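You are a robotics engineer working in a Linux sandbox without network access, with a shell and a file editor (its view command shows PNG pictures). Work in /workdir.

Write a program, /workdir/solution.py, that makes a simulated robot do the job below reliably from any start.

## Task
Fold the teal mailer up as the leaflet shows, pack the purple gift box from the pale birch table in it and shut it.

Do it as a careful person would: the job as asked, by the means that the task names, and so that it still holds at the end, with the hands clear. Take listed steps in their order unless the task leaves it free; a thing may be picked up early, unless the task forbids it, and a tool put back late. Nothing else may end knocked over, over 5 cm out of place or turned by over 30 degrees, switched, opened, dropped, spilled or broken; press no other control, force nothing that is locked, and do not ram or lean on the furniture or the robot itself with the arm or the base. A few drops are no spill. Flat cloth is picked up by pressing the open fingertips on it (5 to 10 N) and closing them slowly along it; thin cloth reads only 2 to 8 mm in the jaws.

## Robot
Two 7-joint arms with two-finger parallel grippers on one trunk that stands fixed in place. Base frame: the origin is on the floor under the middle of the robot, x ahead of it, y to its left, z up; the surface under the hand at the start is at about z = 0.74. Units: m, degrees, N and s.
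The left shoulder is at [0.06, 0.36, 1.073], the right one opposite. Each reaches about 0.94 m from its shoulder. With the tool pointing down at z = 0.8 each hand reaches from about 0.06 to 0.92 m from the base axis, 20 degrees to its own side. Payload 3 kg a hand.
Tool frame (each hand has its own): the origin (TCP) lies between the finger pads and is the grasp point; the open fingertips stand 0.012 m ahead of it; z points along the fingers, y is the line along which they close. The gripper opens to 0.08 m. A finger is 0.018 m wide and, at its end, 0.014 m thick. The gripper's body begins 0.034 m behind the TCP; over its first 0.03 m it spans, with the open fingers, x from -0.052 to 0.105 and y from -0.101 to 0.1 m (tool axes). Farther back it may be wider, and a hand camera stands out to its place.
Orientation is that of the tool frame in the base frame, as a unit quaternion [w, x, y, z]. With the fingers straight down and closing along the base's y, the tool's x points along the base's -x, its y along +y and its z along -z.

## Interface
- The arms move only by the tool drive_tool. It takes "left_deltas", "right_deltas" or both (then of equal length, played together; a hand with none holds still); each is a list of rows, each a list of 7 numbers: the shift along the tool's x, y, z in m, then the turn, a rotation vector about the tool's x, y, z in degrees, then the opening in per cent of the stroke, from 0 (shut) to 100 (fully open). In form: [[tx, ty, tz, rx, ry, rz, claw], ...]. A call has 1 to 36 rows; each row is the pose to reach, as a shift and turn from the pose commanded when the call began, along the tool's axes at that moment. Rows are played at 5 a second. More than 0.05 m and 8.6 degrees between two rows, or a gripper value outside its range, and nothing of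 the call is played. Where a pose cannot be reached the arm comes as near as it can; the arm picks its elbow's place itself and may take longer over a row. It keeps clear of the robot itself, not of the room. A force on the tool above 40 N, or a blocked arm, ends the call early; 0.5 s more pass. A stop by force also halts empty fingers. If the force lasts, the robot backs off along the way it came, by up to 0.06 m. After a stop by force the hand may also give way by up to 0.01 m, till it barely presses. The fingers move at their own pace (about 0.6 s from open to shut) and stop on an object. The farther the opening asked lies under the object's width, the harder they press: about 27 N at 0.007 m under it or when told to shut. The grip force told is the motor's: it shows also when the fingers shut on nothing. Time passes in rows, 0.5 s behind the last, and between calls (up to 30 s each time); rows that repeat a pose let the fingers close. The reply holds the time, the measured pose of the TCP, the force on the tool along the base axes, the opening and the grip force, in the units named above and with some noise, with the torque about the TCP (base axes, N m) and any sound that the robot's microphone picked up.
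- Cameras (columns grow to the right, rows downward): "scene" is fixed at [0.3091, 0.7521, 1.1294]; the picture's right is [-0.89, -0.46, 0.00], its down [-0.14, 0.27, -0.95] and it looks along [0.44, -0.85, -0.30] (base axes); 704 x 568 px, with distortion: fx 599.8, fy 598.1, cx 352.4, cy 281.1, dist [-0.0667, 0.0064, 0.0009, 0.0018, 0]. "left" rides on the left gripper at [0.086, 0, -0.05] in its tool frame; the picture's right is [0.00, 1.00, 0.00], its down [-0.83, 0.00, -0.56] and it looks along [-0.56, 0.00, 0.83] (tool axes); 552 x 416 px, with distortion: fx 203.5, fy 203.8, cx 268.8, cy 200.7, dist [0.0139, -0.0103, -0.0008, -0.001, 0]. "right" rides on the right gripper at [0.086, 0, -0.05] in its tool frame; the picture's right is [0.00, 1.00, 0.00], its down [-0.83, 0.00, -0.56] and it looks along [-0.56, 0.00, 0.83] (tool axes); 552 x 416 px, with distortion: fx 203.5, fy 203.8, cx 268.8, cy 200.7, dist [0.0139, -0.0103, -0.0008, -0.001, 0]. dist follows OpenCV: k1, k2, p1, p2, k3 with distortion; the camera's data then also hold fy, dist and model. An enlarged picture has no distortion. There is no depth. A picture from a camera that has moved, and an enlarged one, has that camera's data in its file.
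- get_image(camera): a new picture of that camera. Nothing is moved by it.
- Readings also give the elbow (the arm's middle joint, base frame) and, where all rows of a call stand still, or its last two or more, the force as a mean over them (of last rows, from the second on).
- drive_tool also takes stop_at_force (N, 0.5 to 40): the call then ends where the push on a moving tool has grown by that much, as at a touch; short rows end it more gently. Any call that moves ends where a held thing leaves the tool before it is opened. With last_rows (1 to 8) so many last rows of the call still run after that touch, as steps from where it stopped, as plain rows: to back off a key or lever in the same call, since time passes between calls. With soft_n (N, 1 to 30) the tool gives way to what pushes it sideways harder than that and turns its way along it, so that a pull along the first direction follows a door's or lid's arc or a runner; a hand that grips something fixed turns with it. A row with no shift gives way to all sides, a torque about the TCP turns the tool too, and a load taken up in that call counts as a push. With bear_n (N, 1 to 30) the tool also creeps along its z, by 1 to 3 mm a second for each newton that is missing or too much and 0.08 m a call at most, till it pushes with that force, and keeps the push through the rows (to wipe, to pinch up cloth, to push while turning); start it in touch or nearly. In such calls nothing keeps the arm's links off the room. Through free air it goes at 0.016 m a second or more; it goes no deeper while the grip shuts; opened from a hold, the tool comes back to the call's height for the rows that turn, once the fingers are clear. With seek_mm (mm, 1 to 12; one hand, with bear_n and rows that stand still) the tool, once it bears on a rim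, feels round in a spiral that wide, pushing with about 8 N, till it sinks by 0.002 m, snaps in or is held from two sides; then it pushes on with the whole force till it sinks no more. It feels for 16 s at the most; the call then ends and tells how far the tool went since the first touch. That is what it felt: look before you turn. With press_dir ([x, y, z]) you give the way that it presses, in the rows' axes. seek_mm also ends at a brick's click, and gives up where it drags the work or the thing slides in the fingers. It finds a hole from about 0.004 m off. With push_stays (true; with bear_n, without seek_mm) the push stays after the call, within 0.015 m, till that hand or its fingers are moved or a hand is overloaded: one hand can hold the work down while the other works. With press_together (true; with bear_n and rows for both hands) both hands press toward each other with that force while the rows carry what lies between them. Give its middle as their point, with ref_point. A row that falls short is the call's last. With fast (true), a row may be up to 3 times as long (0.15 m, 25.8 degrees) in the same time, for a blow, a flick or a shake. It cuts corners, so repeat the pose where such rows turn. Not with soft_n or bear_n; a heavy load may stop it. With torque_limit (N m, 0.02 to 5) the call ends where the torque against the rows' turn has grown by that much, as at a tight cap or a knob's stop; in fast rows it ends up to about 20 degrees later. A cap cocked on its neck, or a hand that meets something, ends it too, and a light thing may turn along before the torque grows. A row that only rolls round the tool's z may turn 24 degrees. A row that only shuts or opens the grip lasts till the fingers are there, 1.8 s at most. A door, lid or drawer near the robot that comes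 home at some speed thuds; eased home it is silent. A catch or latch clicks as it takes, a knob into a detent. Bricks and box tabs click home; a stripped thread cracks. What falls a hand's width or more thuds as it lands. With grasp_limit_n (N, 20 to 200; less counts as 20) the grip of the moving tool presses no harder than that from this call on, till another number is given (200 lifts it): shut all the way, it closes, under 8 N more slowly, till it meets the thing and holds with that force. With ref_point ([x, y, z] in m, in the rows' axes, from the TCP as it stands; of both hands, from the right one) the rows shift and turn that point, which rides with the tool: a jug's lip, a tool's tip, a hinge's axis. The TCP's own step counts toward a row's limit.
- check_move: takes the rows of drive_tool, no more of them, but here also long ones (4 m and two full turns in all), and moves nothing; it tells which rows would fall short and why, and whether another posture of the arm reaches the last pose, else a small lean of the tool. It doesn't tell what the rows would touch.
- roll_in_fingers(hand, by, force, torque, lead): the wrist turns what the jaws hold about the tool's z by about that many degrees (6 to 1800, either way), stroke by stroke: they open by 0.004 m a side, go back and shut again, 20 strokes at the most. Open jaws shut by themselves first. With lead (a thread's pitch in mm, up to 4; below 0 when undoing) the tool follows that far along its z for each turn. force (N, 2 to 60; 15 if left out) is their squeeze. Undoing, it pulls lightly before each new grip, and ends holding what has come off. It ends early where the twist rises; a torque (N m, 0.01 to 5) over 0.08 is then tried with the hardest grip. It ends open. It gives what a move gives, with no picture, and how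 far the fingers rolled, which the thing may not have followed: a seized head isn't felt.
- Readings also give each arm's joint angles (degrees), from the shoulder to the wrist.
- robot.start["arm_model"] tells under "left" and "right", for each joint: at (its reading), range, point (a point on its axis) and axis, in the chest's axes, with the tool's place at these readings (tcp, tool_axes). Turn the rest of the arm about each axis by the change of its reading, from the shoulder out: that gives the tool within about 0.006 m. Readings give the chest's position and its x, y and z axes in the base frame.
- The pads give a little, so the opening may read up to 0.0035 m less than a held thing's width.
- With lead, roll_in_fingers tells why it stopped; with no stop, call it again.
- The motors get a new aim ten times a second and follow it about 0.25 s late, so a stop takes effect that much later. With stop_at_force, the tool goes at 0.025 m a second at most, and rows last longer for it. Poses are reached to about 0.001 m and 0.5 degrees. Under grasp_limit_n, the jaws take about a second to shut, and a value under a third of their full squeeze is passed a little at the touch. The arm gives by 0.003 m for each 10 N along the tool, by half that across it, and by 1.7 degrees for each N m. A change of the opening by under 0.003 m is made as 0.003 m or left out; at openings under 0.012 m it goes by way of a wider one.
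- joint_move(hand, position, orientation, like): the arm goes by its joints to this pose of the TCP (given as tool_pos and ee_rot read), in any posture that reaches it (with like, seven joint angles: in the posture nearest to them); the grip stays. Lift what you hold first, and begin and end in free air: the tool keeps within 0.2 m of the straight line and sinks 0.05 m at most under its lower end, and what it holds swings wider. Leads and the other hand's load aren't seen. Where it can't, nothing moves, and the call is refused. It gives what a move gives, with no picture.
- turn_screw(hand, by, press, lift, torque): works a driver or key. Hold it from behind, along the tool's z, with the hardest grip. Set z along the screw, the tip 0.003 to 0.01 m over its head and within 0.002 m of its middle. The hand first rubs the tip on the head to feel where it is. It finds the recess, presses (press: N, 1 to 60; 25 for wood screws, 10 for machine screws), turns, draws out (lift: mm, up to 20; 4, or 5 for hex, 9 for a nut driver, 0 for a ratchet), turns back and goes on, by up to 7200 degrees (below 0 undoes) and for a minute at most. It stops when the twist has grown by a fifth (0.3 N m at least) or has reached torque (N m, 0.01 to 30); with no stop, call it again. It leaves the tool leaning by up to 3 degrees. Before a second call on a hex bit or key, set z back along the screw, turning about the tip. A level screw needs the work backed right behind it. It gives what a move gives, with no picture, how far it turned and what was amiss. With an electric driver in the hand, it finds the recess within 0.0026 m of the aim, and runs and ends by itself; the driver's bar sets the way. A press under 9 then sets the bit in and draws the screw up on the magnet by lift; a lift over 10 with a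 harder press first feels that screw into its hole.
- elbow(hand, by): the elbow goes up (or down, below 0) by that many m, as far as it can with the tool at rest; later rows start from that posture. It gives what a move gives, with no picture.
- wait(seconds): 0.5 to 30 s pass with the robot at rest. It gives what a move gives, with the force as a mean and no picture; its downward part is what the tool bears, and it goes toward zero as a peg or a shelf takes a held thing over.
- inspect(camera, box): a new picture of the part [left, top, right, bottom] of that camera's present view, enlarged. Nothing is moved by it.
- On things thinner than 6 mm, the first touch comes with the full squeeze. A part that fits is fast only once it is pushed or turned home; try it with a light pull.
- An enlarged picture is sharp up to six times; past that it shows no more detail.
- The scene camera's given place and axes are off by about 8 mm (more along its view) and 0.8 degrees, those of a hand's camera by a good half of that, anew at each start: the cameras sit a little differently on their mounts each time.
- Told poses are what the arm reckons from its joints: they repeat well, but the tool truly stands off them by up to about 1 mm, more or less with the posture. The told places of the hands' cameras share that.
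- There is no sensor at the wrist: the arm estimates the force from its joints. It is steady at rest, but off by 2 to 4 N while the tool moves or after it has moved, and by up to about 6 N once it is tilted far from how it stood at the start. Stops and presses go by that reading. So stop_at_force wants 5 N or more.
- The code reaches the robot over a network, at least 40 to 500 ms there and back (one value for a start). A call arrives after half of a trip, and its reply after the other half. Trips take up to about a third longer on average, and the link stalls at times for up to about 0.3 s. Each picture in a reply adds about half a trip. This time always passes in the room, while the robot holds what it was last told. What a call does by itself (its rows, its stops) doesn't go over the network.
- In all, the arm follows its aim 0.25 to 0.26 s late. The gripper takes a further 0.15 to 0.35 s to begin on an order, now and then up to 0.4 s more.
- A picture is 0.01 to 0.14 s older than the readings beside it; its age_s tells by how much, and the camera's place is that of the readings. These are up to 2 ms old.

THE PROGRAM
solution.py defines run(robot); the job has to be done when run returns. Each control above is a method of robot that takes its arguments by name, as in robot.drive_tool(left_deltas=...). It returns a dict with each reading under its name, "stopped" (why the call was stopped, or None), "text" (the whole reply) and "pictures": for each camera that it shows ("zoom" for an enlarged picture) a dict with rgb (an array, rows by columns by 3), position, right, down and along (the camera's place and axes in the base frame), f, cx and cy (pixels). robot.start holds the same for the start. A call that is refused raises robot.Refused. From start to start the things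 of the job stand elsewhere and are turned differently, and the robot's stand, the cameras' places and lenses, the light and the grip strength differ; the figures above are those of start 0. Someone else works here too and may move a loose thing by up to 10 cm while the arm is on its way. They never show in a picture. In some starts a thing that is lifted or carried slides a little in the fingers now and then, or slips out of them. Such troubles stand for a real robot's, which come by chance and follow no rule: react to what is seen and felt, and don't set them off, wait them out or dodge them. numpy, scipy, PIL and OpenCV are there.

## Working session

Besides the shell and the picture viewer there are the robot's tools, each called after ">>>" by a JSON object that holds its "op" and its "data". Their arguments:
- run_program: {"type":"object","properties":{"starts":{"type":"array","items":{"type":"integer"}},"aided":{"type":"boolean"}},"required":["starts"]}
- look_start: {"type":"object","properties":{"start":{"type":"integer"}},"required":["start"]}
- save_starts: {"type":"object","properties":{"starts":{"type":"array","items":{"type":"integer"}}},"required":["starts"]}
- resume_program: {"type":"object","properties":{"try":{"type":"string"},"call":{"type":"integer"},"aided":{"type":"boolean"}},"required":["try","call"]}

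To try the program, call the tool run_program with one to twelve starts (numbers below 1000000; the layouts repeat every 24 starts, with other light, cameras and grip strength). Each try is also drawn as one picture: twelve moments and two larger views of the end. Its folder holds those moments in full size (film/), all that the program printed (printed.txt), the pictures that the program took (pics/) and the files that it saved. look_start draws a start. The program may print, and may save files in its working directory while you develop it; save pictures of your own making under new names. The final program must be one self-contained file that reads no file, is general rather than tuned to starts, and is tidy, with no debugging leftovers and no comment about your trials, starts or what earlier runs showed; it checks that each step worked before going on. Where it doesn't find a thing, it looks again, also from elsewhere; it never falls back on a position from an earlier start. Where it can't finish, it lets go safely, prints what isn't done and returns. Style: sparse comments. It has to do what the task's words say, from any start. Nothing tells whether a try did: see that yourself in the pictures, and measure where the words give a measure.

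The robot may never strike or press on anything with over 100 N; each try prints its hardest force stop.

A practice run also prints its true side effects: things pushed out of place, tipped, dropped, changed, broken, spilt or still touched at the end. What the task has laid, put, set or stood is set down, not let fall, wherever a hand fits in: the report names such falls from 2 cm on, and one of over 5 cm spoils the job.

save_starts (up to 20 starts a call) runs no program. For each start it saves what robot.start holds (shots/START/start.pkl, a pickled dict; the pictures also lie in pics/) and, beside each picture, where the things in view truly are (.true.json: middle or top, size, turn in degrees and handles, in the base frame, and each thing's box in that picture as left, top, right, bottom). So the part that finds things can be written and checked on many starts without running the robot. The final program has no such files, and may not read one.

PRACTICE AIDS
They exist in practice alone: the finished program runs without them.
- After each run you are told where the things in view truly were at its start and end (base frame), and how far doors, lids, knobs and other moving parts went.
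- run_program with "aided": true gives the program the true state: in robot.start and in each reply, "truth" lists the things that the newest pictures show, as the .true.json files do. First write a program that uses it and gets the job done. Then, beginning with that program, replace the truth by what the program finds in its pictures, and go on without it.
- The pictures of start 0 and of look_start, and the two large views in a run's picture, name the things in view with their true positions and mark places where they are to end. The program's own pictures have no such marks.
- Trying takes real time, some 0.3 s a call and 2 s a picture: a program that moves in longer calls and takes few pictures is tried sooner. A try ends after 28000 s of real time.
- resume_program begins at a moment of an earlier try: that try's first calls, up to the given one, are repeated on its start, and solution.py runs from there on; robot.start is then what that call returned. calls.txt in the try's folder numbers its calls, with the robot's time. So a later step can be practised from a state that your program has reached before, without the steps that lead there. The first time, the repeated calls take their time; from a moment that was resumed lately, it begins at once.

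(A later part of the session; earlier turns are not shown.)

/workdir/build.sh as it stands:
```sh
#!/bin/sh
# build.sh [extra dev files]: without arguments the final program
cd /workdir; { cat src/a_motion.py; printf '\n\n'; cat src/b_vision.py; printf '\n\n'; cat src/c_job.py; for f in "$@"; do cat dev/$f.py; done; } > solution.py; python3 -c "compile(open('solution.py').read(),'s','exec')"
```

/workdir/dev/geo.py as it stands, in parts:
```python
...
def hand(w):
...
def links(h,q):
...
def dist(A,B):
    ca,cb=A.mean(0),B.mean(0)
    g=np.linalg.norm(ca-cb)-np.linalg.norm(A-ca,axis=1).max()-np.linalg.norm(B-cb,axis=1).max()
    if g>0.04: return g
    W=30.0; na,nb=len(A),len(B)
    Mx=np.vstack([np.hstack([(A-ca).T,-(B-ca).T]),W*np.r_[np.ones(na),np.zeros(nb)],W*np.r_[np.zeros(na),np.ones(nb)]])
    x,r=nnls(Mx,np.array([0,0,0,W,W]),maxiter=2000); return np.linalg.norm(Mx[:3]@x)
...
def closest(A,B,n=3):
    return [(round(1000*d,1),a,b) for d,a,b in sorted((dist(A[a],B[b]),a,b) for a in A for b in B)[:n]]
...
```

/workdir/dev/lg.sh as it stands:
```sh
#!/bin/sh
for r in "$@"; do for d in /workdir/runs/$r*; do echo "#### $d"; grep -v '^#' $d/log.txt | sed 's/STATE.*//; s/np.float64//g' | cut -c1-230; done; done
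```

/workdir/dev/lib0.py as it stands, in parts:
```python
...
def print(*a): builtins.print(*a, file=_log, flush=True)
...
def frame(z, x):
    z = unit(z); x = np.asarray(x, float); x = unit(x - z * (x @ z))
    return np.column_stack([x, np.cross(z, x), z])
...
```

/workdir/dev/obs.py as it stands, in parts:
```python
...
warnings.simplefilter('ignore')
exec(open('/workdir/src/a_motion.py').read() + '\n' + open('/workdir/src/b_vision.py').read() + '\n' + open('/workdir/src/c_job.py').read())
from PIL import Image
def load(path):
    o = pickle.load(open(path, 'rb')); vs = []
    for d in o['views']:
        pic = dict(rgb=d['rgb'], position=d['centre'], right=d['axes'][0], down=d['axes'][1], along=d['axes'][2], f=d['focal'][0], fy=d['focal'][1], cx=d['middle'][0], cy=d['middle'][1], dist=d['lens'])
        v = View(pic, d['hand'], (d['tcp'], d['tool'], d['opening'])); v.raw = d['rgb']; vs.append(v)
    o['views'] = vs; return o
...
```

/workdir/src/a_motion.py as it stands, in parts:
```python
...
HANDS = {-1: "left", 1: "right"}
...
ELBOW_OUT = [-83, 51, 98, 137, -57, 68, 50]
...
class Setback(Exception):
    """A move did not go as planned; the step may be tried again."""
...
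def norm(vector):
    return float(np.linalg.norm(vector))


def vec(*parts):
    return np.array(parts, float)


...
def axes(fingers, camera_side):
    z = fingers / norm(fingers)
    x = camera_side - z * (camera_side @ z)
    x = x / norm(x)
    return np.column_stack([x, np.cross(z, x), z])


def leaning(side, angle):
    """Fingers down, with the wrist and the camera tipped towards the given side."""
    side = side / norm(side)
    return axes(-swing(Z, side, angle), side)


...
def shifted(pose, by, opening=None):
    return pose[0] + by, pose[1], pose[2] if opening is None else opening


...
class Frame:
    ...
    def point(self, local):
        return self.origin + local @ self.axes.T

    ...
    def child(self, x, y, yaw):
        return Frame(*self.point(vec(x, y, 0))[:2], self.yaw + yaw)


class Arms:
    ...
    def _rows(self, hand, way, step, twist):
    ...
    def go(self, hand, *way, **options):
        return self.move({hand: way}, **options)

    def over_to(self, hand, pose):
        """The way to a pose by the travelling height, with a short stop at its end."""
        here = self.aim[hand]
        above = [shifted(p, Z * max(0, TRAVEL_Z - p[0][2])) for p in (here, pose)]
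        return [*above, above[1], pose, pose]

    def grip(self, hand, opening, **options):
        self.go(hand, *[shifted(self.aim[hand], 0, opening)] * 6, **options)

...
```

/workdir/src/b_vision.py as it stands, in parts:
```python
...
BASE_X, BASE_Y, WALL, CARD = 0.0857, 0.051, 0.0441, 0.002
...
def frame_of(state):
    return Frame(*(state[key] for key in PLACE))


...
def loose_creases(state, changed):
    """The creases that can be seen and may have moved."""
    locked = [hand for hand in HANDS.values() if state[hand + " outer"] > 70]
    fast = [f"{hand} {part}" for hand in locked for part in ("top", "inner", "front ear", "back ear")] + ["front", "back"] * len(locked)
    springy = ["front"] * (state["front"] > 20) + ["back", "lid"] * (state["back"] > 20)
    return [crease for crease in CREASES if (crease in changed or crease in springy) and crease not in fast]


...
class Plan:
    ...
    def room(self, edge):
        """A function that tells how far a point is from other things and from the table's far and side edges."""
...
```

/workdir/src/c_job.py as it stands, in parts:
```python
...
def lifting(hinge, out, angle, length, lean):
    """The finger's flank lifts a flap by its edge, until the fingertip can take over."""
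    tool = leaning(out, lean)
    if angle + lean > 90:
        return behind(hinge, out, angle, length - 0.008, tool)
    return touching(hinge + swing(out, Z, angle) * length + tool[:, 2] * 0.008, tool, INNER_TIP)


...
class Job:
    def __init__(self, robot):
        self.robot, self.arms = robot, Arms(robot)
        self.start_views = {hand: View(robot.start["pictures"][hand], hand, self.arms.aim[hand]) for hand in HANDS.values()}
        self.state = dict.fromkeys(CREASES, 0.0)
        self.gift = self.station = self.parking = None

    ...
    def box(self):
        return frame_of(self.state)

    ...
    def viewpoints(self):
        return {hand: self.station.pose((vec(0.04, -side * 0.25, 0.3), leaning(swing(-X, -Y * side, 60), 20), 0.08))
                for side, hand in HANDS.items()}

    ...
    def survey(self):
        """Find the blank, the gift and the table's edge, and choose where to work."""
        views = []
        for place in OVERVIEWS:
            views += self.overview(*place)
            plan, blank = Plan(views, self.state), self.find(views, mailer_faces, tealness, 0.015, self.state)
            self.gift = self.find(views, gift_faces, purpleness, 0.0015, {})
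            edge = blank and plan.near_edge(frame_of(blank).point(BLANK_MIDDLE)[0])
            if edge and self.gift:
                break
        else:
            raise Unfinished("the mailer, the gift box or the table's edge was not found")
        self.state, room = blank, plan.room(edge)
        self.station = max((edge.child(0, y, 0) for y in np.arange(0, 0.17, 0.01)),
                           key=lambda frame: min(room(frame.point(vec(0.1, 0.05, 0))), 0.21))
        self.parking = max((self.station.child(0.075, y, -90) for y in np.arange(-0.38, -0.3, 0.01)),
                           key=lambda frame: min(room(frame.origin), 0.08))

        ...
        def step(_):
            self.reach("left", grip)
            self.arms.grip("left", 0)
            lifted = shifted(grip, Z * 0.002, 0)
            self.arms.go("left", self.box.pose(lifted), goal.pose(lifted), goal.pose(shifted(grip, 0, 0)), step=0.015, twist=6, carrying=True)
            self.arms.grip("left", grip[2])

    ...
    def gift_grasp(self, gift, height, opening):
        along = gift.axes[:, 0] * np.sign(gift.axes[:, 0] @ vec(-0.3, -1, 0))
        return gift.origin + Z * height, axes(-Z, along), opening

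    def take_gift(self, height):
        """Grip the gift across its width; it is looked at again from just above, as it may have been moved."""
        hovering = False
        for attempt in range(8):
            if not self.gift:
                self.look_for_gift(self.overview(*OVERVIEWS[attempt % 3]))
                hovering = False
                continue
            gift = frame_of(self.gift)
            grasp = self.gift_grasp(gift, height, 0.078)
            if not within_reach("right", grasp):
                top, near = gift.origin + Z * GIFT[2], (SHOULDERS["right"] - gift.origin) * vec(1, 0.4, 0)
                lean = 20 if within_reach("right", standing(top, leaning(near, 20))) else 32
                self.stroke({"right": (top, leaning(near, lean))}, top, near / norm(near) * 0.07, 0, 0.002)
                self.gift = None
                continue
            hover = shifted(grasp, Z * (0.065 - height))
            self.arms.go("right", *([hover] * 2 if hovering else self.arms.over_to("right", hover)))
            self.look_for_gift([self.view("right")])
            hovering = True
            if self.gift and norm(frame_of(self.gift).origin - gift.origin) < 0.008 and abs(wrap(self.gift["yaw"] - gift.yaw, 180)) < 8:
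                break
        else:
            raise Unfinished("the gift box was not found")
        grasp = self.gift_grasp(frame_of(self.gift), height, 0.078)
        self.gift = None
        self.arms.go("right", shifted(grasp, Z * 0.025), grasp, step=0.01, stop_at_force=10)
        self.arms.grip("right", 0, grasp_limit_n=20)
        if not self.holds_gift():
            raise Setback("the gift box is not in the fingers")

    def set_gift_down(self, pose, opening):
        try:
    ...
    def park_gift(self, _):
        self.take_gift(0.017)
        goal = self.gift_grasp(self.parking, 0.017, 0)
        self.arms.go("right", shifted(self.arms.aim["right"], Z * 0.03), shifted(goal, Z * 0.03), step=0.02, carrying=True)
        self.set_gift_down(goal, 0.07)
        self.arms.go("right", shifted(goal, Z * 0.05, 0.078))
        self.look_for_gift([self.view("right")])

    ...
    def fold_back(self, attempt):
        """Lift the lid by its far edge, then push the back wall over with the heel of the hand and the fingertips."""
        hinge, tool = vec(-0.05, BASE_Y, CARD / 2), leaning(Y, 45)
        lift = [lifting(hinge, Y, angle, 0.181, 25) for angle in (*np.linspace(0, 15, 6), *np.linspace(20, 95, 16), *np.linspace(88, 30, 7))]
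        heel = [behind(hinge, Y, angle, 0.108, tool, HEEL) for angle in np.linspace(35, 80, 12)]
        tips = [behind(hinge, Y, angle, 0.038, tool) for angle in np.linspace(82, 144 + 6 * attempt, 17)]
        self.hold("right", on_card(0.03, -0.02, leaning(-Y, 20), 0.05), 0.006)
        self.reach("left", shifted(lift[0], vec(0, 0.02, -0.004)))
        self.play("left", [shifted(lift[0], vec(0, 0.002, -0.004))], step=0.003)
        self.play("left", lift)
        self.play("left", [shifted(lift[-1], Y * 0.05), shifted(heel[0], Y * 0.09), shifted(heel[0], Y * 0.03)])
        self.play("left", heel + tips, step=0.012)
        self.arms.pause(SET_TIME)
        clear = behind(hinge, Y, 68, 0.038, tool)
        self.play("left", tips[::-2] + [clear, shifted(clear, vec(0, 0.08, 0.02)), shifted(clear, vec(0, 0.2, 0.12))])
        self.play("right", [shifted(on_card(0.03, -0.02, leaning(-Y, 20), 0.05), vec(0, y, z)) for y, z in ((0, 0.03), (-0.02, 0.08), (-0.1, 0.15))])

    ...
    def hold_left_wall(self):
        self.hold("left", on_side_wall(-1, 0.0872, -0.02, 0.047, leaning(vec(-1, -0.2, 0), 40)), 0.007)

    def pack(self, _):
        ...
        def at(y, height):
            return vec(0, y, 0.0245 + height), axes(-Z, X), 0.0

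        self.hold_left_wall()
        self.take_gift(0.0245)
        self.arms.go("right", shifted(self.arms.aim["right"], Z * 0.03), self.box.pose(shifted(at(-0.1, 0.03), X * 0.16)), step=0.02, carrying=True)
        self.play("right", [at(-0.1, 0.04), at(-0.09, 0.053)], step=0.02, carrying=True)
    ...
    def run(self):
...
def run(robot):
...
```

View /workdir/runs/058_start1/film.png

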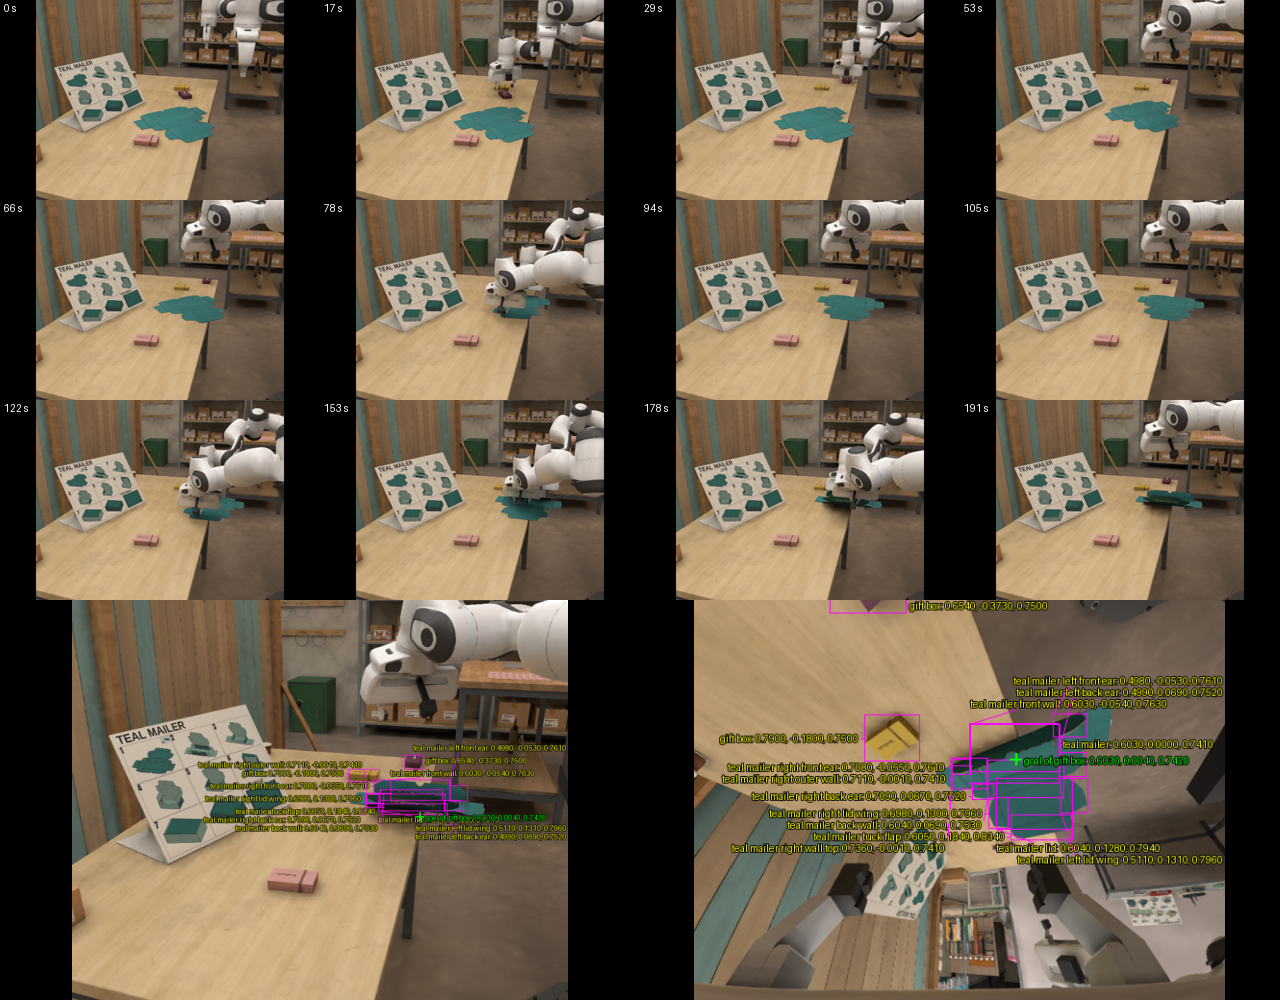

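```bash
cd /workdir; python3 - <<'E'
def sub(path, old, new):
    s=open(path).read(); assert s.count(old)==1,(path,old,s.count(old)); open(path,'w').write(s.replace(old,new))
A,B,C='src/a_motion.py','src/b_vision.py','src/c_job.py'
sub(B,'''    springy = ["front"] * (state["front"] > 20) + ["back", "lid"] * (state["back"] > 20)
''','''    springy = [crease for crease, wall in (("front", "front"), ("back", "back"), ("lid", "back")) if state[wall] > 20]
''')
sub(C,'''        hinge, tool = vec(-0.05, BASE_Y, CARD / 2), leaning(Y, 45)
        lift = [lifting(hinge, Y, angle, 0.181, 25)''','''        hinge, tool = vec(-0.06, BASE_Y, CARD / 2), leaning(Y, 45)
        lift = [lifting(hinge + X * 0.01, Y, angle, 0.181, 25)''')
sub(C,'''shifted(heel[0], Y * 0.03)])
''','''shifted(heel[0], Y * 0.03)], step=0.02)
''')
sub(C,'''        self.gift = self.station = self.parking = None''','''        self.gift = self.room = self.station = self.parking = None''')
sub(C,'''        self.state, room = blank, plan.room(edge)''','''        self.state, self.room = blank, plan.room(edge)''')
sub(C,'''min(room(frame.point(vec(0.1, 0.05, 0))), 0.21))''','''min(self.room(frame.point(vec(0.1, 0.05, 0))), 0.21))''')
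sub(C,'''min(room(frame.origin), 0.08))''','''min(self.room(frame.origin), 0.08))''')
sub(C,'''            grasp = self.gift_grasp(gift, height, 0.078)
            if not''','''            grasp = self.gift_grasp(gift, height, 0.07)
            if not''')
sub(C,'''        grasp = self.gift_grasp(frame_of(self.gift), height, 0.078)
        self.gift = None
''','''        spots = [frame_of(self.gift).child(along, 0, 0) for along in (0, -0.01, 0.01, -0.02, 0.02)]
        spot = max(spots, key=lambda frame: min(0.025, *(self.room(frame.point(Y * side * 0.042)) for side in HANDS)))
        grasp, self.gift = self.gift_grasp(spot, height, 0.07), None
''')
sub(C,'''            raise Setback("the gift box is not in the fingers")
''','''            raise Setback("the gift box is not in the fingers")
        return (spot.origin - spots[0].origin) @ grasp[1][:, 0]
''')
sub(C,'''        self.take_gift(0.017)
        goal = self.gift_grasp(self.parking, 0.017, 0)
''','''        goal = self.gift_grasp(self.parking, 0.017, 0)
        goal = shifted(goal, goal[1][:, 0] * self.take_gift(0.017))
''')
sub(C,'''            return vec(0, y, 0.0245 + height), axes(-Z, X), 0.0

        self.hold_left_wall()
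        self.take_gift(0.0245)
''','''            return vec(off_middle, y, 0.0245 + height), axes(-Z, X), 0.0

        self.hold_left_wall()
        off_middle = self.take_gift(0.0245)
''')
sub(C,'''it is looked at again from just above, as it may have been moved."""''','''it is looked at again from just above, as it may have been moved.

        Returns how far from its middle it is held, where something else leaves no room for a finger.
        """''')
E
cat > dev/dry.py <<'E'
"""dry run: python3 dev/dry.py x_e y_c [step filter]"""
exec(open('/workdir/dev/obs.py').read().split("if __name__")[0])
sys.path.insert(0,'/workdir/dev'); import geo
xe,yc=float(sys.argv[1]),float(sys.argv[2]); flt=sys.argv[3:]
class R: start=pickle.load(open('/workdir/shots/0/start.pkl','rb'))
class DryArms(Arms):
    rec=[]; q={h:np.array(ELBOW_OUT,float) for h in HANDS.values()}
    def move(s,ways,step=0.04,twist=8.0,**k):
        rows={h:s._rows(h,w,step,twist) for h,w in ways.items()}
        for i in range(max(map(len,rows.values()))):
            for h,r in rows.items(): s.aim[h]=s.commanded[h]=r[min(i,len(r)-1)]
            s.rec.append((dict(s.aim),list(rows)))
        return True
    def force(s,h): return vec(0,0,10)
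    def pause(s,t): pass
    def retire(s,poses): s.move({h:s.over_to(h,p)[:2]+[p] for h,p in poses.items()})
class Dry(Job):
    def take_gift(s,h):
        g=s.gift_grasp(s.parking,h,0.07); s.arms.go('right',*s.arms.over_to('right',g)); s.arms.grip('right',0.051); return 0
    def achieve(s,what,step,expected,done,tries=3):
        s.arms.rec.clear(); step(0); s.arms.retire(s.viewpoints); s.state.update(expected)
        if flt and not any(f in what for f in flt): return
        q={h:geo.ik(h,*s.viewpoints[h][:2],ELBOW_OUT)[0] for h in HANDS.values()}; best={}; W={}
        T={'table':geo.box((xe,xe+0.7),(-0.6,0.9),(0.71,0.74)),'leaf':np.vstack([geo.box((xe+0.35,),(-0.2,0.5),(0.74,)),geo.box((xe+0.48,),(-0.2,0.5),(0.74,1.0))]),
           'yel':geo.box((xe+0.165,xe+0.255),(yc-0.215,yc-0.165),(0.74,0.761)),'pink':geo.box((xe+0.165,xe+0.255),(yc+0.325,yc+0.375),(0.74,0.761))}
        def note(k,d,tag):
            if k not in best or d<best[k][0]: best[k]=(d,tag)
        for i,(P,moved) in enumerate(s.arms.rec):
            for h in (P if i==0 else moved):
                p,Rm,w=P[h]; q[h],e,m=geo.ik(h,p,Rm,q[h],it=16); note('ik',-e,f'{h[0]}{i}'); note('lim',m/1000,f'{h[0]}{i}j{np.argmin(np.minimum(q[h]-np.array(geo.AM[h]["range"])[:,0],np.array(geo.AM[h]["range"])[:,1]-q[h]))+1}')
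                W[h]={k:v@Rm.T+p for k,v in geo.hand(w).items()}; W[h].update(geo.links(h,q[h]))
                if i%2==0:
                  for k,v in W[h].items():
                    if v[:,2].min()<0.79:
                        for n in ('table','yel','pink'):
                            if not (n=='table' and k.endswith('tip')): note(n,geo.dist(v,T[n]),f'{h[0]}{i}{k}')
                    if v[:,0].max()>xe+0.3: note('leaf',geo.dist(v,T['leaf']),f'{h[0]}{i}{k}')
            if i%2==0 and norm(P['left'][0]-P['right'][0])<0.36:
                d,a,b=geo.closest(W['left'],W['right'],1)[0]; note('hh',d/1000,f'{i}{a}/{b}')
        print(f'{what[:26]:26} n={len(s.arms.rec)}',*[f'{k}={1000*d:.0f}({t})' for k,(d,t) in best.items() if d<{'ik':-0.001,'lim':0.008}.get(k,0.025)],flush=True)
j=Dry(R); j.arms=DryArms(R); j.station=Frame(xe,yc,0); j.parking=j.station.child(0.075,-0.37,-90); j.state.update(x=xe+0.025,y=yc,yaw=0)
j.arms.retire(j.viewpoints); j.survey=j.calibrate=lambda:0; j.gift_parked=lambda:True; j.run()
E
(python3 dev/dry.py 0.48 0 > tmp/d1.txt 2>&1 & python3 dev/dry.py 0.63 0 > tmp/d2.txt 2>&1; wait); cat tmp/d1.txt; echo; cat tmp/d2.txt
```

```text
raise the front wall       n=86 hh=21(66blk/body) table=12(r36f-)
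raise the back wall        n=146 table=6(l82body)
move the mailer            n=61
fold the left ears         n=130 yel=24(r16body) table=17(r16f-)
fold the right ears        n=130 yel=21(r64cam) table=17(l16f+)
move the mailer            n=49
raise the right side       n=86 ik=-133(r85) lim=0(r74j6) hh=18(60body/f-tip) table=4(r34body)
lock the right side        n=128 table=22(r42body)
move the mailer            n=49
raise the left side        n=86 ik=-133(l85) lim=0(l74j6) hh=18(60f+tip/body) table=4(l36body)
lock the left side         n=120 table=22(l34body)
move the mailer            n=51
bend the wings             n=92
fold the right wing        n=128 hh=4(88pilot/f-tip) yel=22(r50body) table=17(l20f+)
fold the left wing and the n=215 hh=6(148cam/blk) table=17(r20f+)
pack the gift box          n=122 table=21(l18cam)
shut the lid               n=119 table=21(l18cam)

raise the front wall       n=86 hh=21(66blk/body) table=12(r36f-)
raise the back wall        n=146 table=6(l84body)
move the mailer            n=61
fold the left ears         n=130 yel=24(r16body) table=17(r16f-)
fold the right ears        n=130 yel=21(r64cam) table=17(l16f-)
move the mailer            n=49
raise the right side       n=86 hh=18(60body/f-tip) table=4(r34body)
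lock the right side        n=128 table=22(r42body)
move the mailer            n=49
raise the left side        n=86 hh=18(60f+tip/body) table=4(l36body)
lock the left side         n=120 table=22(l34body)
move the mailer            n=48
bend the wings             n=92
fold the right wing        n=128 hh=4(88pilot/f-tip) yel=16(r52body) table=17(l20f-)
fold the left wing and the n=215 hh=6(148cam/blk) table=17(r20f-)
pack the gift box          n=123 table=21(l18cam)
shut the lid               n=120 table=21(l18cam)
```

```bash
cd /workdir; python3 - <<'E'
def sub(path, old, new):
    s=open(path).read(); assert s.count(old)==1,(path,old,s.count(old)); open(path,'w').write(s.replace(old,new))
A,B,C='src/a_motion.py','src/b_vision.py','src/c_job.py'
sub(A,'''with a short stop at its end."""''','''slowing down at its end."""''')
sub(A,'''        return [*above, above[1], pose, pose]''','''        return [*above, above[1], shifted(pose, Z * 0.012), shifted(pose, Z * 0.003), pose]''')
E
./build.sh tail
```

```text
(no output)
```

>>> {"op": "run_program", "data": {"starts": [8,11,10], "aided": true}}

```text
start 8: the program ran to its end; ended at 466 s after 171 calls; force stops 1, the hardest at 40 N; side effects: none; picture: runs/059_start8/film.png
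truly, at the start (base frame, m): teal mailer middle [0.774, 0.164, 0.741], turned 63.0 degrees; gift box middle [0.809, -0.132, 0.75], turned -174.0 degrees; teal mailer inside top [0.77, 0.166, 0.742], turned 63.0 degrees; teal mailer tuck flap middle [0.583, 0.261, 0.741], turned to -0.0 degrees (shut 90.0, open 0.0); teal mailer lid middle [0.645, 0.229, 0.741], turned to -0.0 degrees (shut 90.0, open 0.0); teal mailer right lid wing middle [0.685, 0.314, 0.741], turned to 0.0 degrees (shut 90.0, open 0.0); gift box middle [0.84, -0.23, 0.75], turned 3.0 degrees; teal mailer left lid wing middle [0.6, 0.147, 0.741], turned to 0.0 degrees (shut 90.0, open 0.0); teal mailer back wall middle [0.709, 0.197, 0.741], turned to -0.0 degrees (shut 90.0, open 0.0); teal mailer right back ear middle [0.758, 0.29, 0.741], turned to 0.0 degrees (shut 90.0, open 0.0); teal mailer left back ear middle [0.662, 0.102, 0.741], turned to 0.0 degrees (shut 90.0, open 0.0); teal mailer left inner wall middle [0.703, 0.025, 0.741], turned to 0.0 degrees (shut 90.0, open 0.0); teal mailer left wall top middle [0.714, 0.046, 0.741], turned to 0.0 degrees (shut 90.0, open 0.0)
truly, at the end (base frame, m): teal mailer middle [0.717, 0.006, 0.741], turned -80.0 degrees; gift box middle [0.702, -0.383, 0.75], turned -90.0 degrees; teal mailer inside top [0.721, 0.006, 0.742], turned -80.0 degrees; teal mailer left lid wing middle [0.794, 0.113, 0.825], turned to -0.5 degrees (shut 90.0, open 0.0); teal mailer left inner wall middle [0.691, 0.159, 0.741], turned to 0.1 degrees (shut 90.0, open 0.0); teal mailer right front ear middle [0.694, -0.088, 0.767], turned to 76.0 degrees (shut 90.0, open 0.0); teal mailer left front ear middle [0.665, 0.085, 0.768], turned to 81.0 degrees (shut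 90.0, open 0.0); teal mailer right lid wing middle [0.825, -0.071, 0.825], turned to -1.0 degrees (shut 90.0, open 0.0); teal mailer left back ear middle [0.737, 0.096, 0.766], turned to 82.7 degrees (shut 90.0, open 0.0); teal mailer left wall top middle [0.695, 0.136, 0.741], turned to 0.2 degrees (shut 90.0, open 0.0); teal mailer right inner wall middle [0.743, -0.148, 0.741], turned to 0.0 degrees (shut 90.0, open 0.0); teal mailer tuck flap middle [0.849, 0.028, 0.878], turned to 1.3 degrees (shut 90.0, open 0.0); teal mailer left outer wall middle [0.699, 0.112, 0.741], turned to -0.3 degrees (shut 90.0, open 0.0); teal mailer right wall top middle [0.739, -0.125, 0.741], turned to 0.4 degrees (shut 90.0, open 0.0); gift box middle [0.84, -0.23, 0.75], turned 3.0 degrees; teal mailer right back ear middle [0.78, -0.088, 0.763], turned to 26.5 degrees (shut 90.0, open 0.0)
truly, parts that move: teal mailer tuck flap turns from 90 (shut) to 0 (open) degrees: -0 at the start, -0 to 1.4 on the way, 1.3 at the end; teal mailer lid turns from 90 (shut) to 0 (open) degrees: -0 at the start, -46.7 to 0.8 on the way, -22.2 at the end; teal mailer right lid wing turns from 90 (shut) to 0 (open) degrees: 0 at the start, -1 to 0 on the way, -1 at the end; teal mailer left lid wing turns from 90 (shut) to 0 (open) degrees: 0 at the start, -0.5 to 0 on the way, -0.5 at the end; teal mailer back wall turns from 90 (shut) to 0 (open) degrees: -0 at the start, -0 to 135.5 on the way, 75.4 at the end; teal mailer right back ear turns from 90 (shut) to 0 (open) degrees: 0 at the start, -6.5 to 26.5 on the way, 26.5 at the end; teal mailer left back ear turns from 90 (shut) to 0 (open) degrees: 0 at the start, 0 to 140.7 on the way, 82.7 at the end; teal mailer left inner wall turns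 from 90 (shut) to 0 (open) degrees: 0 at the start, 0 to 5.4 on the way, 0.1 at the end
Setback while trying to fold the right ears: stopped in row 6 (right hand): the force on the tool passed its limit at 40 N (the readings are from after the stop); the commanded pose is now the measured one
Not finished: could not fold the right ears. 171

start 11: the program ran to its end; ended at 580 s after 225 calls; force stops 3, the hardest at 47 N; side effects: none; picture: runs/059_start11/film.png
truly, at the start (base frame, m): teal mailer middle [0.676, -0.016, 0.741], turned 173.0 degrees; gift box middle [0.64, -0.297, 0.75], turned 82.0 degrees; teal mailer inside top [0.675, -0.02, 0.742], turned 173.0 degrees; teal mailer right lid wing middle [0.564, -0.15, 0.741], turned to 0.0 degrees (shut 90.0, open 0.0); teal mailer tuck flap middle [0.648, -0.228, 0.741], turned to -0.0 degrees (shut 90.0, open 0.0); teal mailer right back ear middle [0.562, -0.073, 0.741], turned to 0.0 degrees (shut 90.0, open 0.0); teal mailer lid middle [0.657, -0.16, 0.741], turned to -0.0 degrees (shut 90.0, open 0.0); teal mailer right front ear middle [0.581, 0.068, 0.741], turned to -0.0 degrees (shut 90.0, open 0.0); gift box middle [0.74, -0.33, 0.75], turned 3.0 degrees; teal mailer back wall middle [0.666, -0.088, 0.741], turned to -0.0 degrees (shut 90.0, open 0.0); teal mailer right inner wall middle [0.521, 0.004, 0.741], turned to -0.0 degrees (shut 90.0, open 0.0); teal mailer front wall middle [0.685, 0.056, 0.741], turned to 0.0 degrees (shut 90.0, open 0.0); teal mailer right wall top middle [0.545, 0.001, 0.741], turned to -0.0 degrees (shut 90.0, open 0.0); teal mailer right outer wall middle [0.569, -0.002, 0.741], turned to -0.0 degrees (shut 90.0, open 0.0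); gift box middle [0.74, 0.35, 0.75], turned 5.0 degrees; teal mailer left lid wing middle [0.749, -0.174, 0.741], turned to 0.0 degrees (shut 90.0, open 0.0)
truly, at the end (base frame, m): teal mailer middle [0.557, 0.007, 0.741], turned -97.0 degrees; gift box middle [0.601, -0.384, 0.75], turned 89.0 degrees; teal mailer inside top [0.561, 0.006, 0.742], turned -97.0 degrees; teal mailer right lid wing middle [0.646, -0.098, 0.82], turned to 0.0 degrees (shut 90.0, open 0.0); teal mailer left lid wing middle [0.67, 0.087, 0.82], turned to -1.2 degrees (shut 90.0, open 0.0); teal mailer right inner wall middle [0.544, -0.09, 0.786], turned to 72.1 degrees (shut 90.0, open 0.0); teal mailer right wall top middle [0.542, -0.109, 0.775], turned to 37.6 degrees (shut 90.0, open 0.0); teal mailer left inner wall middle [0.576, 0.162, 0.742], turned to 0.5 degrees (shut 90.0, open 0.0); teal mailer left front ear middle [0.535, 0.096, 0.765], turned to 84.3 degrees (shut 90.0, open 0.0); teal mailer right back ear middle [0.583, -0.085, 0.767], turned to 78.9 degrees (shut 90.0, open 0.0); teal mailer left wall top middle [0.573, 0.138, 0.742], turned to 0.7 degrees (shut 90.0, open 0.0); teal mailer left back ear middle [0.604, 0.085, 0.767], turned to 88.6 degrees (shut 90.0, open 0.0); teal mailer tuck flap middle [0.703, -0.012, 0.868], turned to 1.3 degrees (shut 90.0, open 0.0); teal mailer right outer wall middle [0.544, -0.094, 0.757], turned to 46.0 degrees (shut 90.0, open 0.0); teal mailer left outer wall middle [0.57, 0.114, 0.741], turned to 0.7 degrees (shut 90.0, open 0.0); teal mailer right front ear middle [0.513, -0.074, 0.765], turned to 83.4 degrees (shut 90.0, open 0.0)
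truly, parts that move: teal mailer right lid wing turns from 90 (shut) to 0 (open) degrees: 0 at the start, 0 to 0.1 on the way, 0 at the end; teal mailer tuck flap turns from 90 (shut) to 0 (open) degrees: -0 at the start, -0 to 1.4 on the way, 1.3 at the end; teal mailer right back ear turns from 90 (shut) to 0 (open) degrees: 0 at the start, 0 to 140.7 on the way, 78.9 at the end; teal mailer lid turns from 90 (shut) to 0 (open) degrees: -0 at the start, -45.7 to 0.8 on the way, -33.5 at the end; teal mailer right front ear turns from 90 (shut) to 0 (open) degrees: -0 at the start, -9.9 to 141 on the way, 83.4 at the end; teal mailer back wall turns from 90 (shut) to 0 (open) degrees: -0 at the start, -0.1 to 136.2 on the way, 70.3 at the end; teal mailer right inner wall turns from 90 (shut) to 0 (open) degrees: -0 at the start, -0 to 119 on the way, 72.1 at the end; teal mailer front wall turns from 90 (shut) to 0 (open) degrees: 0 at the start, 0 to 142.2 on the way, 80.9 at the end
Setback while trying to fold the left ears: stopped in row 13 (left hand): the force on the tool passed its limit at 43 N (the readings are from after the stop); the commanded pose is now the measured one
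Setback while trying to lock the right side: stopped in row 35 (right hand): the force on the tool passed its limit at 47 N (the readings are from after the stop); the commanded pose is now the measured one
Setback while trying to lock the right side: stopped in row 35 (right hand): the force on the tool passed its limit at 45 N (the readings are from after the stop); the commanded pose is now the measured one
Not finished: could not lock the right side. 225

start 10: the program ran to its end; ended at 685 s after 276 calls; force stops 0; side effects: none; picture: runs/059_start10/film.png
truly, at the start (base frame, m): teal mailer middle [0.663, 0.238, 0.741], turned -52.0 degrees; gift box middle [0.815, -0.001, 0.75], turned -89.0 degrees; teal mailer inside top [0.666, 0.24, 0.742], turned -52.0 degrees; gift box middle [0.74, -0.18, 0.75], turned 3.0 degrees; teal mailer left front ear middle [0.542, 0.278, 0.741], turned to -0.0 degrees (shut 90.0, open 0.0); teal mailer left inner wall middle [0.568, 0.362, 0.741], turned to 0.0 degrees (shut 90.0, open 0.0); teal mailer left wall top middle [0.582, 0.343, 0.741], turned to 0.0 degrees (shut 90.0, open 0.0); teal mailer left outer wall middle [0.597, 0.324, 0.741], turned to -0.0 degrees (shut 90.0, open 0.0); teal mailer left back ear middle [0.655, 0.365, 0.741], turned to 0.0 degrees (shut 90.0, open 0.0); teal mailer front wall middle [0.605, 0.194, 0.741], turned to 0.0 degrees (shut 90.0, open 0.0); teal mailer right front ear middle [0.67, 0.111, 0.741], turned to -0.0 degrees (shut 90.0, open 0.0); teal mailer right inner wall middle [0.758, 0.114, 0.741], turned to 0.0 degrees (shut 90.0, open 0.0); teal mailer right wall top middle [0.743, 0.133, 0.741], turned to 0.0 degrees (shut 90.0, open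 0.0); teal mailer left lid wing middle [0.723, 0.402, 0.741], turned to 0.0 degrees (shut 90.0, open 0.0); teal mailer back wall middle [0.721, 0.283, 0.741], turned to -0.0 degrees (shut 90.0, open 0.0); teal mailer right outer wall middle [0.729, 0.153, 0.741], turned to -0.0 degrees (shut 90.0, open 0.0)
truly, at the end (base frame, m): teal mailer middle [0.592, 0.061, 0.741], turned -86.0 degrees; gift box middle [0.594, 0.059, 0.752], turned -86.0 degrees; teal mailer inside top [0.596, 0.061, 0.742], turned -86.0 degrees; teal mailer right lid wing middle [0.666, -0.011, 0.837], turned to 94.1 degrees (shut 90.0, open 0.0); teal mailer left lid wing middle [0.656, 0.139, 0.837], turned to 103.4 degrees (shut 90.0, open 0.0); teal mailer right wall top middle [0.597, -0.023, 0.785], turned to 89.4 degrees (shut 90.0, open 0.0); teal mailer left wall top middle [0.586, 0.144, 0.785], turned to 93.1 degrees (shut 90.0, open 0.0); teal mailer tuck flap middle [0.688, 0.067, 0.881], turned to 74.2 degrees (shut 90.0, open 0.0); teal mailer right outer wall middle [0.598, -0.025, 0.763], turned to 89.4 degrees (shut 90.0, open 0.0); teal mailer right front ear middle [0.568, -0.025, 0.761], turned to 89.4 degrees (shut 90.0, open 0.0); teal mailer right inner wall middle [0.597, -0.02, 0.764], turned to 89.7 degrees (shut 90.0, open 0.0); teal mailer right back ear middle [0.627, -0.021, 0.762], turned to 89.4 degrees (shut 90.0, open 0.0); teal mailer left outer wall middle [0.586, 0.147, 0.763], turned to 89.4 degrees (shut 90.0, open 0.0); teal mailer left inner wall middle [0.586, 0.141, 0.763], turned to 85.9 degrees (shut 90.0, open 0.0); teal mailer left back ear middle [0.616, 0.146, 0.762], turned to 89.4 degrees (shut 90.0, open 0.0); gift box middle [0.74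, -0.18, 0.75], turned 3.0 degrees
truly, parts that move: teal mailer left front ear turns from 90 (shut) to 0 (open) degrees: -0 at the start, -7.7 to 136.6 on the way, 89.4 at the end; teal mailer left inner wall turns from 90 (shut) to 0 (open) degrees: 0 at the start, 0 to 92.5 on the way, 85.9 at the end; teal mailer left wall top turns from 90 (shut) to 0 (open) degrees: 0 at the start, -0.2 to 103.1 on the way, 93.1 at the end; teal mailer left outer wall turns from 90 (shut) to 0 (open) degrees: -0 at the start, -9.6 to 90.6 on the way, 89.4 at the end; teal mailer left back ear turns from 90 (shut) to 0 (open) degrees: 0 at the start, 0 to 143.7 on the way, 89.4 at the end; teal mailer front wall turns from 90 (shut) to 0 (open) degrees: 0 at the start, 0 to 141.1 on the way, 90 at the end; teal mailer right front ear turns from 90 (shut) to 0 (open) degrees: -0 at the start, -7.7 to 134.4 on the way, 89.4 at the end; teal mailer right inner wall turns from 90 (shut) to 0 (open) degrees: 0 at the start, 0 to 102.7 on the way, 89.7 at the end
Not finished: the mailer was lost from sight. 276
```

```bash
cd /workdir; dev/lg.sh 059 | cut -c1-200 | awk '/calibrate|####/{f=1} /survey/{f=0} f' 
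```

```text
#### /workdir/runs/059_start10
   calibrate obs11 0.94 true=(0.563,0.072,-1.0) err=(0.2,1.4,-0.2)
   station [0.5308 0.07   0.74  ] -7.951386703658792e-15 mount [ 0.0057 -0.0002 -0.0014 -0.0946 -0.3442  0.3162 -0.0005 -0.0001 -0.0008  0.3348  0.2717  0.6425]
== bring the blank to the table's edge (call 70, t=124.6) 
   look obs12 0.96 true=(0.555,0.07,0.0) err=(0.9,0.6,-0.4)
== raise the front wall (call 76, t=136.2) 
   look obs13 0.95 true=(0.556,0.07,-1.0) err=(0.0,0.4,0.3) fr=83/85
== raise the back wall (call 86, t=166.4) 
   look obs14 0.90 true=(0.556,0.069,0.0) err=(0.5,0.4,-0.1) fr=83/86 ba=76/74 li=-22/-17
== move the mailer (call 100, t=211.7) 
   look obs15 0.94 true=(0.59,0.071,-90.0) err=(0.1,-0.8,0.1)
== fold the left ears (call 107, t=229.4) 
   look obs16 0.94 true=(0.591,0.072,-90.0) err=(-1.9,-0.1,-0.2) lfe=80/84 lbe=84/94
== fold the right ears (call 122, t=278.4) 
   look obs17 0.94 true=(0.592,0.072,-89.0) err=(-3.5,-0.3,-0.7) lfe=80/84 lbe=84/94 rfe=79/84 rbe=82/92
== move the mailer (call 138, t=328.8) 
   look obs18 0.93 true=(0.56,0.07,-97.0) err=(0.5,-0.3,0.0) lfe=80/84 lbe=84/94 rfe=79/84 rbe=82/92
== raise the right side (call 145, t=344.5) 
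   look obs19 0.94 true=(0.561,0.07,-97.0) err=(-0.6,-0.6,-0.1) lfe=80/84 lbe=84/94 rfe=79/84 rbe=82/92 ro=40/42
== lock the right side (call 154, t=367.3) 
   look obs20 0.93 true=(0.565,0.067,-99.0) err=(1.5,-0.0,-0.3) li=-26/-28 lfe=81/84 lbe=84/94 rfe=89/89 rbe=89/89 ro=89/90 rt=90/89 ri=90/89
== move the mailer (call 166, t=400.5) 
   look obs21 0.93 true=(0.561,0.071,-83.0) err=(1.0,-0.3,0.1) li=-25/-27 lfe=80/84 lbe=84/94 rfe=89/89 rbe=89/89 ro=89/90 rt=90/89 ri=90/89
== raise the left side (call 173, t=416.7) 
   look obs22 0.93 true=(0.561,0.071,-83.0) err=(1.1,0.6,0.1) li=-25/-27 lfe=84/84 lbe=84/94 lo=40/42 rfe=89/89 rbe=89/89 ro=89/90 rt=90/89 ri=90/89
== lock the left side (call 180, t=438.6) 
   look obs23 0.94 true=(0.561,0.072,-83.0) err=(1.5,-0.3,0.0) li=-25/-25 lbe=89/91 lo=89/91 lt=93/45 li=86/49 rfe=89/89 rbe=89/89 ro=89/90 rt=90/89 ri=90/89
== move the mailer (call 194, t=477.7) 
   look obs24 0.94 true=(0.579,0.07,-90.0) err=(4.0,-0.3,0.2) lfe=89/87 lbe=89/91 lo=89/91 lt=93/45 li=86/49 rfe=89/89 rbe=89/89 ro=89/90 rt=90/89 ri=90/89
== bend the wings (call 201, t=492.9) 
   look obs25 0.95 true=(0.582,0.071,-91.0) err=(4.1,-0.9,0.8) lfe=89/87 lbe=89/91 lw=22/24 lo=89/91 lt=93/45 li=86/49 rfe=89/89 rbe=89/89 rw=21/27 ro=89/90 rt=90/89 ri=90/89
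== fold the right wing (call 209, t=522.0) 
   look obs26 0.94 true=(0.584,0.071,-90.0) err=(4.0,0.2,0.0) lfe=89/87 lbe=89/91 lw=22/24 lo=89/91 lt=93/45 li=86/49 rfe=89/89 rbe=89/89 rw=94/89 ro=89/90 rt=90/89 ri=90/89
== fold the left wing and the tuck flap (call 221, t=557.4) 
   look obs27 0.91 true=(0.592,0.061,-86.0) err=(1.1,-0.6,-0.0) li=-6/-3 tu=92/87 lfe=89/87 lw=104/104 lo=89/91 lt=93/45 li=86/49 rfe=89/89 rbe=89/89 rw=94/89 ro=89/90 rt=89/89 ri=90/89
== pack the gift box (call 239, t=615.2) 
   gift obs28 [  0.582   -0.3647 273.3035] true {'x': 0.583, 'y': -0.364, 'yaw': -87.0, 'lift': -0.0004999999999999449}
   gift obs29 [  0.5819  -0.3627 273.4778] true {'x': 0.583, 'y': -0.364, 'yaw': -87.0, 'lift': -0.0004999999999999449}
   LOST obs30 0.81/0.63/0.66 true=(0.592,0.061,-86.0) err=(1.1,-0.6,-0.0) li=-34/-3 tu=74/87 lfe=89/87 lbe=89/91 lw=103/104 lo=89/91 lt=93/45 li=86/49 rfe=89/89 rbe=89/89 rw=94/89 ro=89/90 rt=89/89 ri
#### /workdir/runs/059_start11
   calibrate obs13 0.94 true=(0.549,0.004,-1.0) err=(-0.3,1.3,-0.1)
   station [0.53 0.   0.74] -7.951386703658792e-15 mount [ 0.0033 -0.0005  0.0062  0.211  -0.0882 -0.1054  0.0019  0.0034 -0.0032 -0.2625 -0.3502  0.2593]
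== bring the blank to the table's edge (call 81, t=164.3) 
   look obs14 0.96 true=(0.555,0.0,0.0) err=(0.1,0.5,-0.2)
== raise the front wall (call 87, t=177.6) 
   look obs15 0.95 true=(0.555,0.0,-1.0) err=(0.3,0.3,0.2) fr=84/87
== raise the back wall (call 97, t=209.6) 
   look obs16 0.91 true=(0.556,-0.001,0.0) err=(-0.4,-0.0,-0.2) fr=84/88 ba=76/74 li=-21/-17
== move the mailer (call 111, t=259.1) 
   look obs17 0.94 true=(0.59,0.0,-90.0) err=(-0.7,0.1,-0.1)
== fold the left ears (call 118, t=278.2) 
   look obs18 0.94 true=(0.601,-0.01,-94.0) err=(-0.7,-0.4,0.2) lfe=1/46 lbe=-0/4 rfe=-6/0
   look obs19 0.94 true=(0.601,-0.009,-94.0) err=(-0.5,-0.6,0.4) lfe=86/84 lbe=88/98 rfe=-6/0
== fold the right ears (call 148, t=359.7) 
   look obs20 0.94 true=(0.603,-0.01,-93.0) err=(-0.8,0.1,-0.0) lfe=86/84 lbe=88/98 rfe=83/84 rbe=83/94
== move the mailer (call 164, t=414.5) 
   look obs21 0.93 true=(0.559,0.0,-97.0) err=(0.2,-0.4,-0.0) lfe=86/84 lbe=88/98 rfe=83/84 rbe=83/94
== raise the right side (call 171, t=432.0) 
   look obs22 0.93 true=(0.559,0.0,-97.0) err=(0.2,-0.3,0.0) lfe=86/84 lbe=88/98 rfe=83/84 rbe=83/94 ro=40/42
== lock the right side (call 180, t=456.9) 
   look obs23 0.92 true=(0.561,0.008,-98.0) err=(0.3,-1.0,0.7) lfe=86/84 lbe=88/98 rfe=84/79 rbe=83/91 ro=52/62 rt=37/57 ri=72/49
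   look obs24 0.95 true=(0.56,0.008,-98.0) err=(-1.0,-1.4,0.0) lfe=87/84 lbe=89/98 rfe=83/75 rbe=82/101 ro=49/60 rt=38/66 ri=72/49
   look obs25 0.95 true=(0.557,0.007,-97.0) err=(-1.6,-0.4,-0.3) lfe=84/84 lbe=89/98 rfe=83/73 rbe=79/125 ro=46/61 rt=38/74 ri=72/49
#### /workdir/runs/059_start8
   calibrate obs11 0.96 true=(0.642,-0.009,-1.0) err=(-0.6,1.5,0.2)
   station [ 0.6291 -0.      0.74  ] -7.951386703658792e-15 mount [-0.0005 -0.0035  0.0029  0.3924 -0.5035  0.087  -0.0022  0.0029 -0.0041  0.0359  0.611  -0.1385]
== bring the blank to the table's edge (call 69, t=137.8) 
   look obs12 0.97 true=(0.656,-0.001,0.0) err=(-1.1,1.1,0.1)
== raise the front wall (call 75, t=151.2) 
   look obs13 0.95 true=(0.657,0.0,-1.0) err=(-1.5,0.9,0.6) fr=84/86
== raise the back wall (call 85, t=184.0) 
   look obs14 0.92 true=(0.657,-0.001,0.0) err=(-0.6,-0.0,-0.1) fr=84/87 ba=75/75 li=-21/-18
== move the mailer (call 99, t=233.0) 
   look obs15 0.95 true=(0.689,-0.001,-90.0) err=(-1.5,-0.1,-0.1)
== fold the left ears (call 106, t=252.9) 
   look obs16 0.94 true=(0.69,0.0,-91.0) err=(-2.2,0.7,0.2) lfe=81/84 lbe=83/94
== fold the right ears (call 122, t=309.2) 
   look obs17 0.95 true=(0.701,0.006,-86.0) err=(-0.9,0.7,-0.3) lfe=81/84 lbe=83/94 rfe=92/46 rbe=1/4
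   look obs18 0.95 true=(0.709,0.01,-83.0) err=(-1.1,0.1,0.1) lfe=81/84 lbe=83/94 rfe=80/46 rbe=12/15
   look obs19 0.95 true=(0.717,0.006,-80.0) err=(-1.1,-0.5,-0.3) lfe=81/84 lbe=83/94 rfe=76/67 rbe=26/31
```

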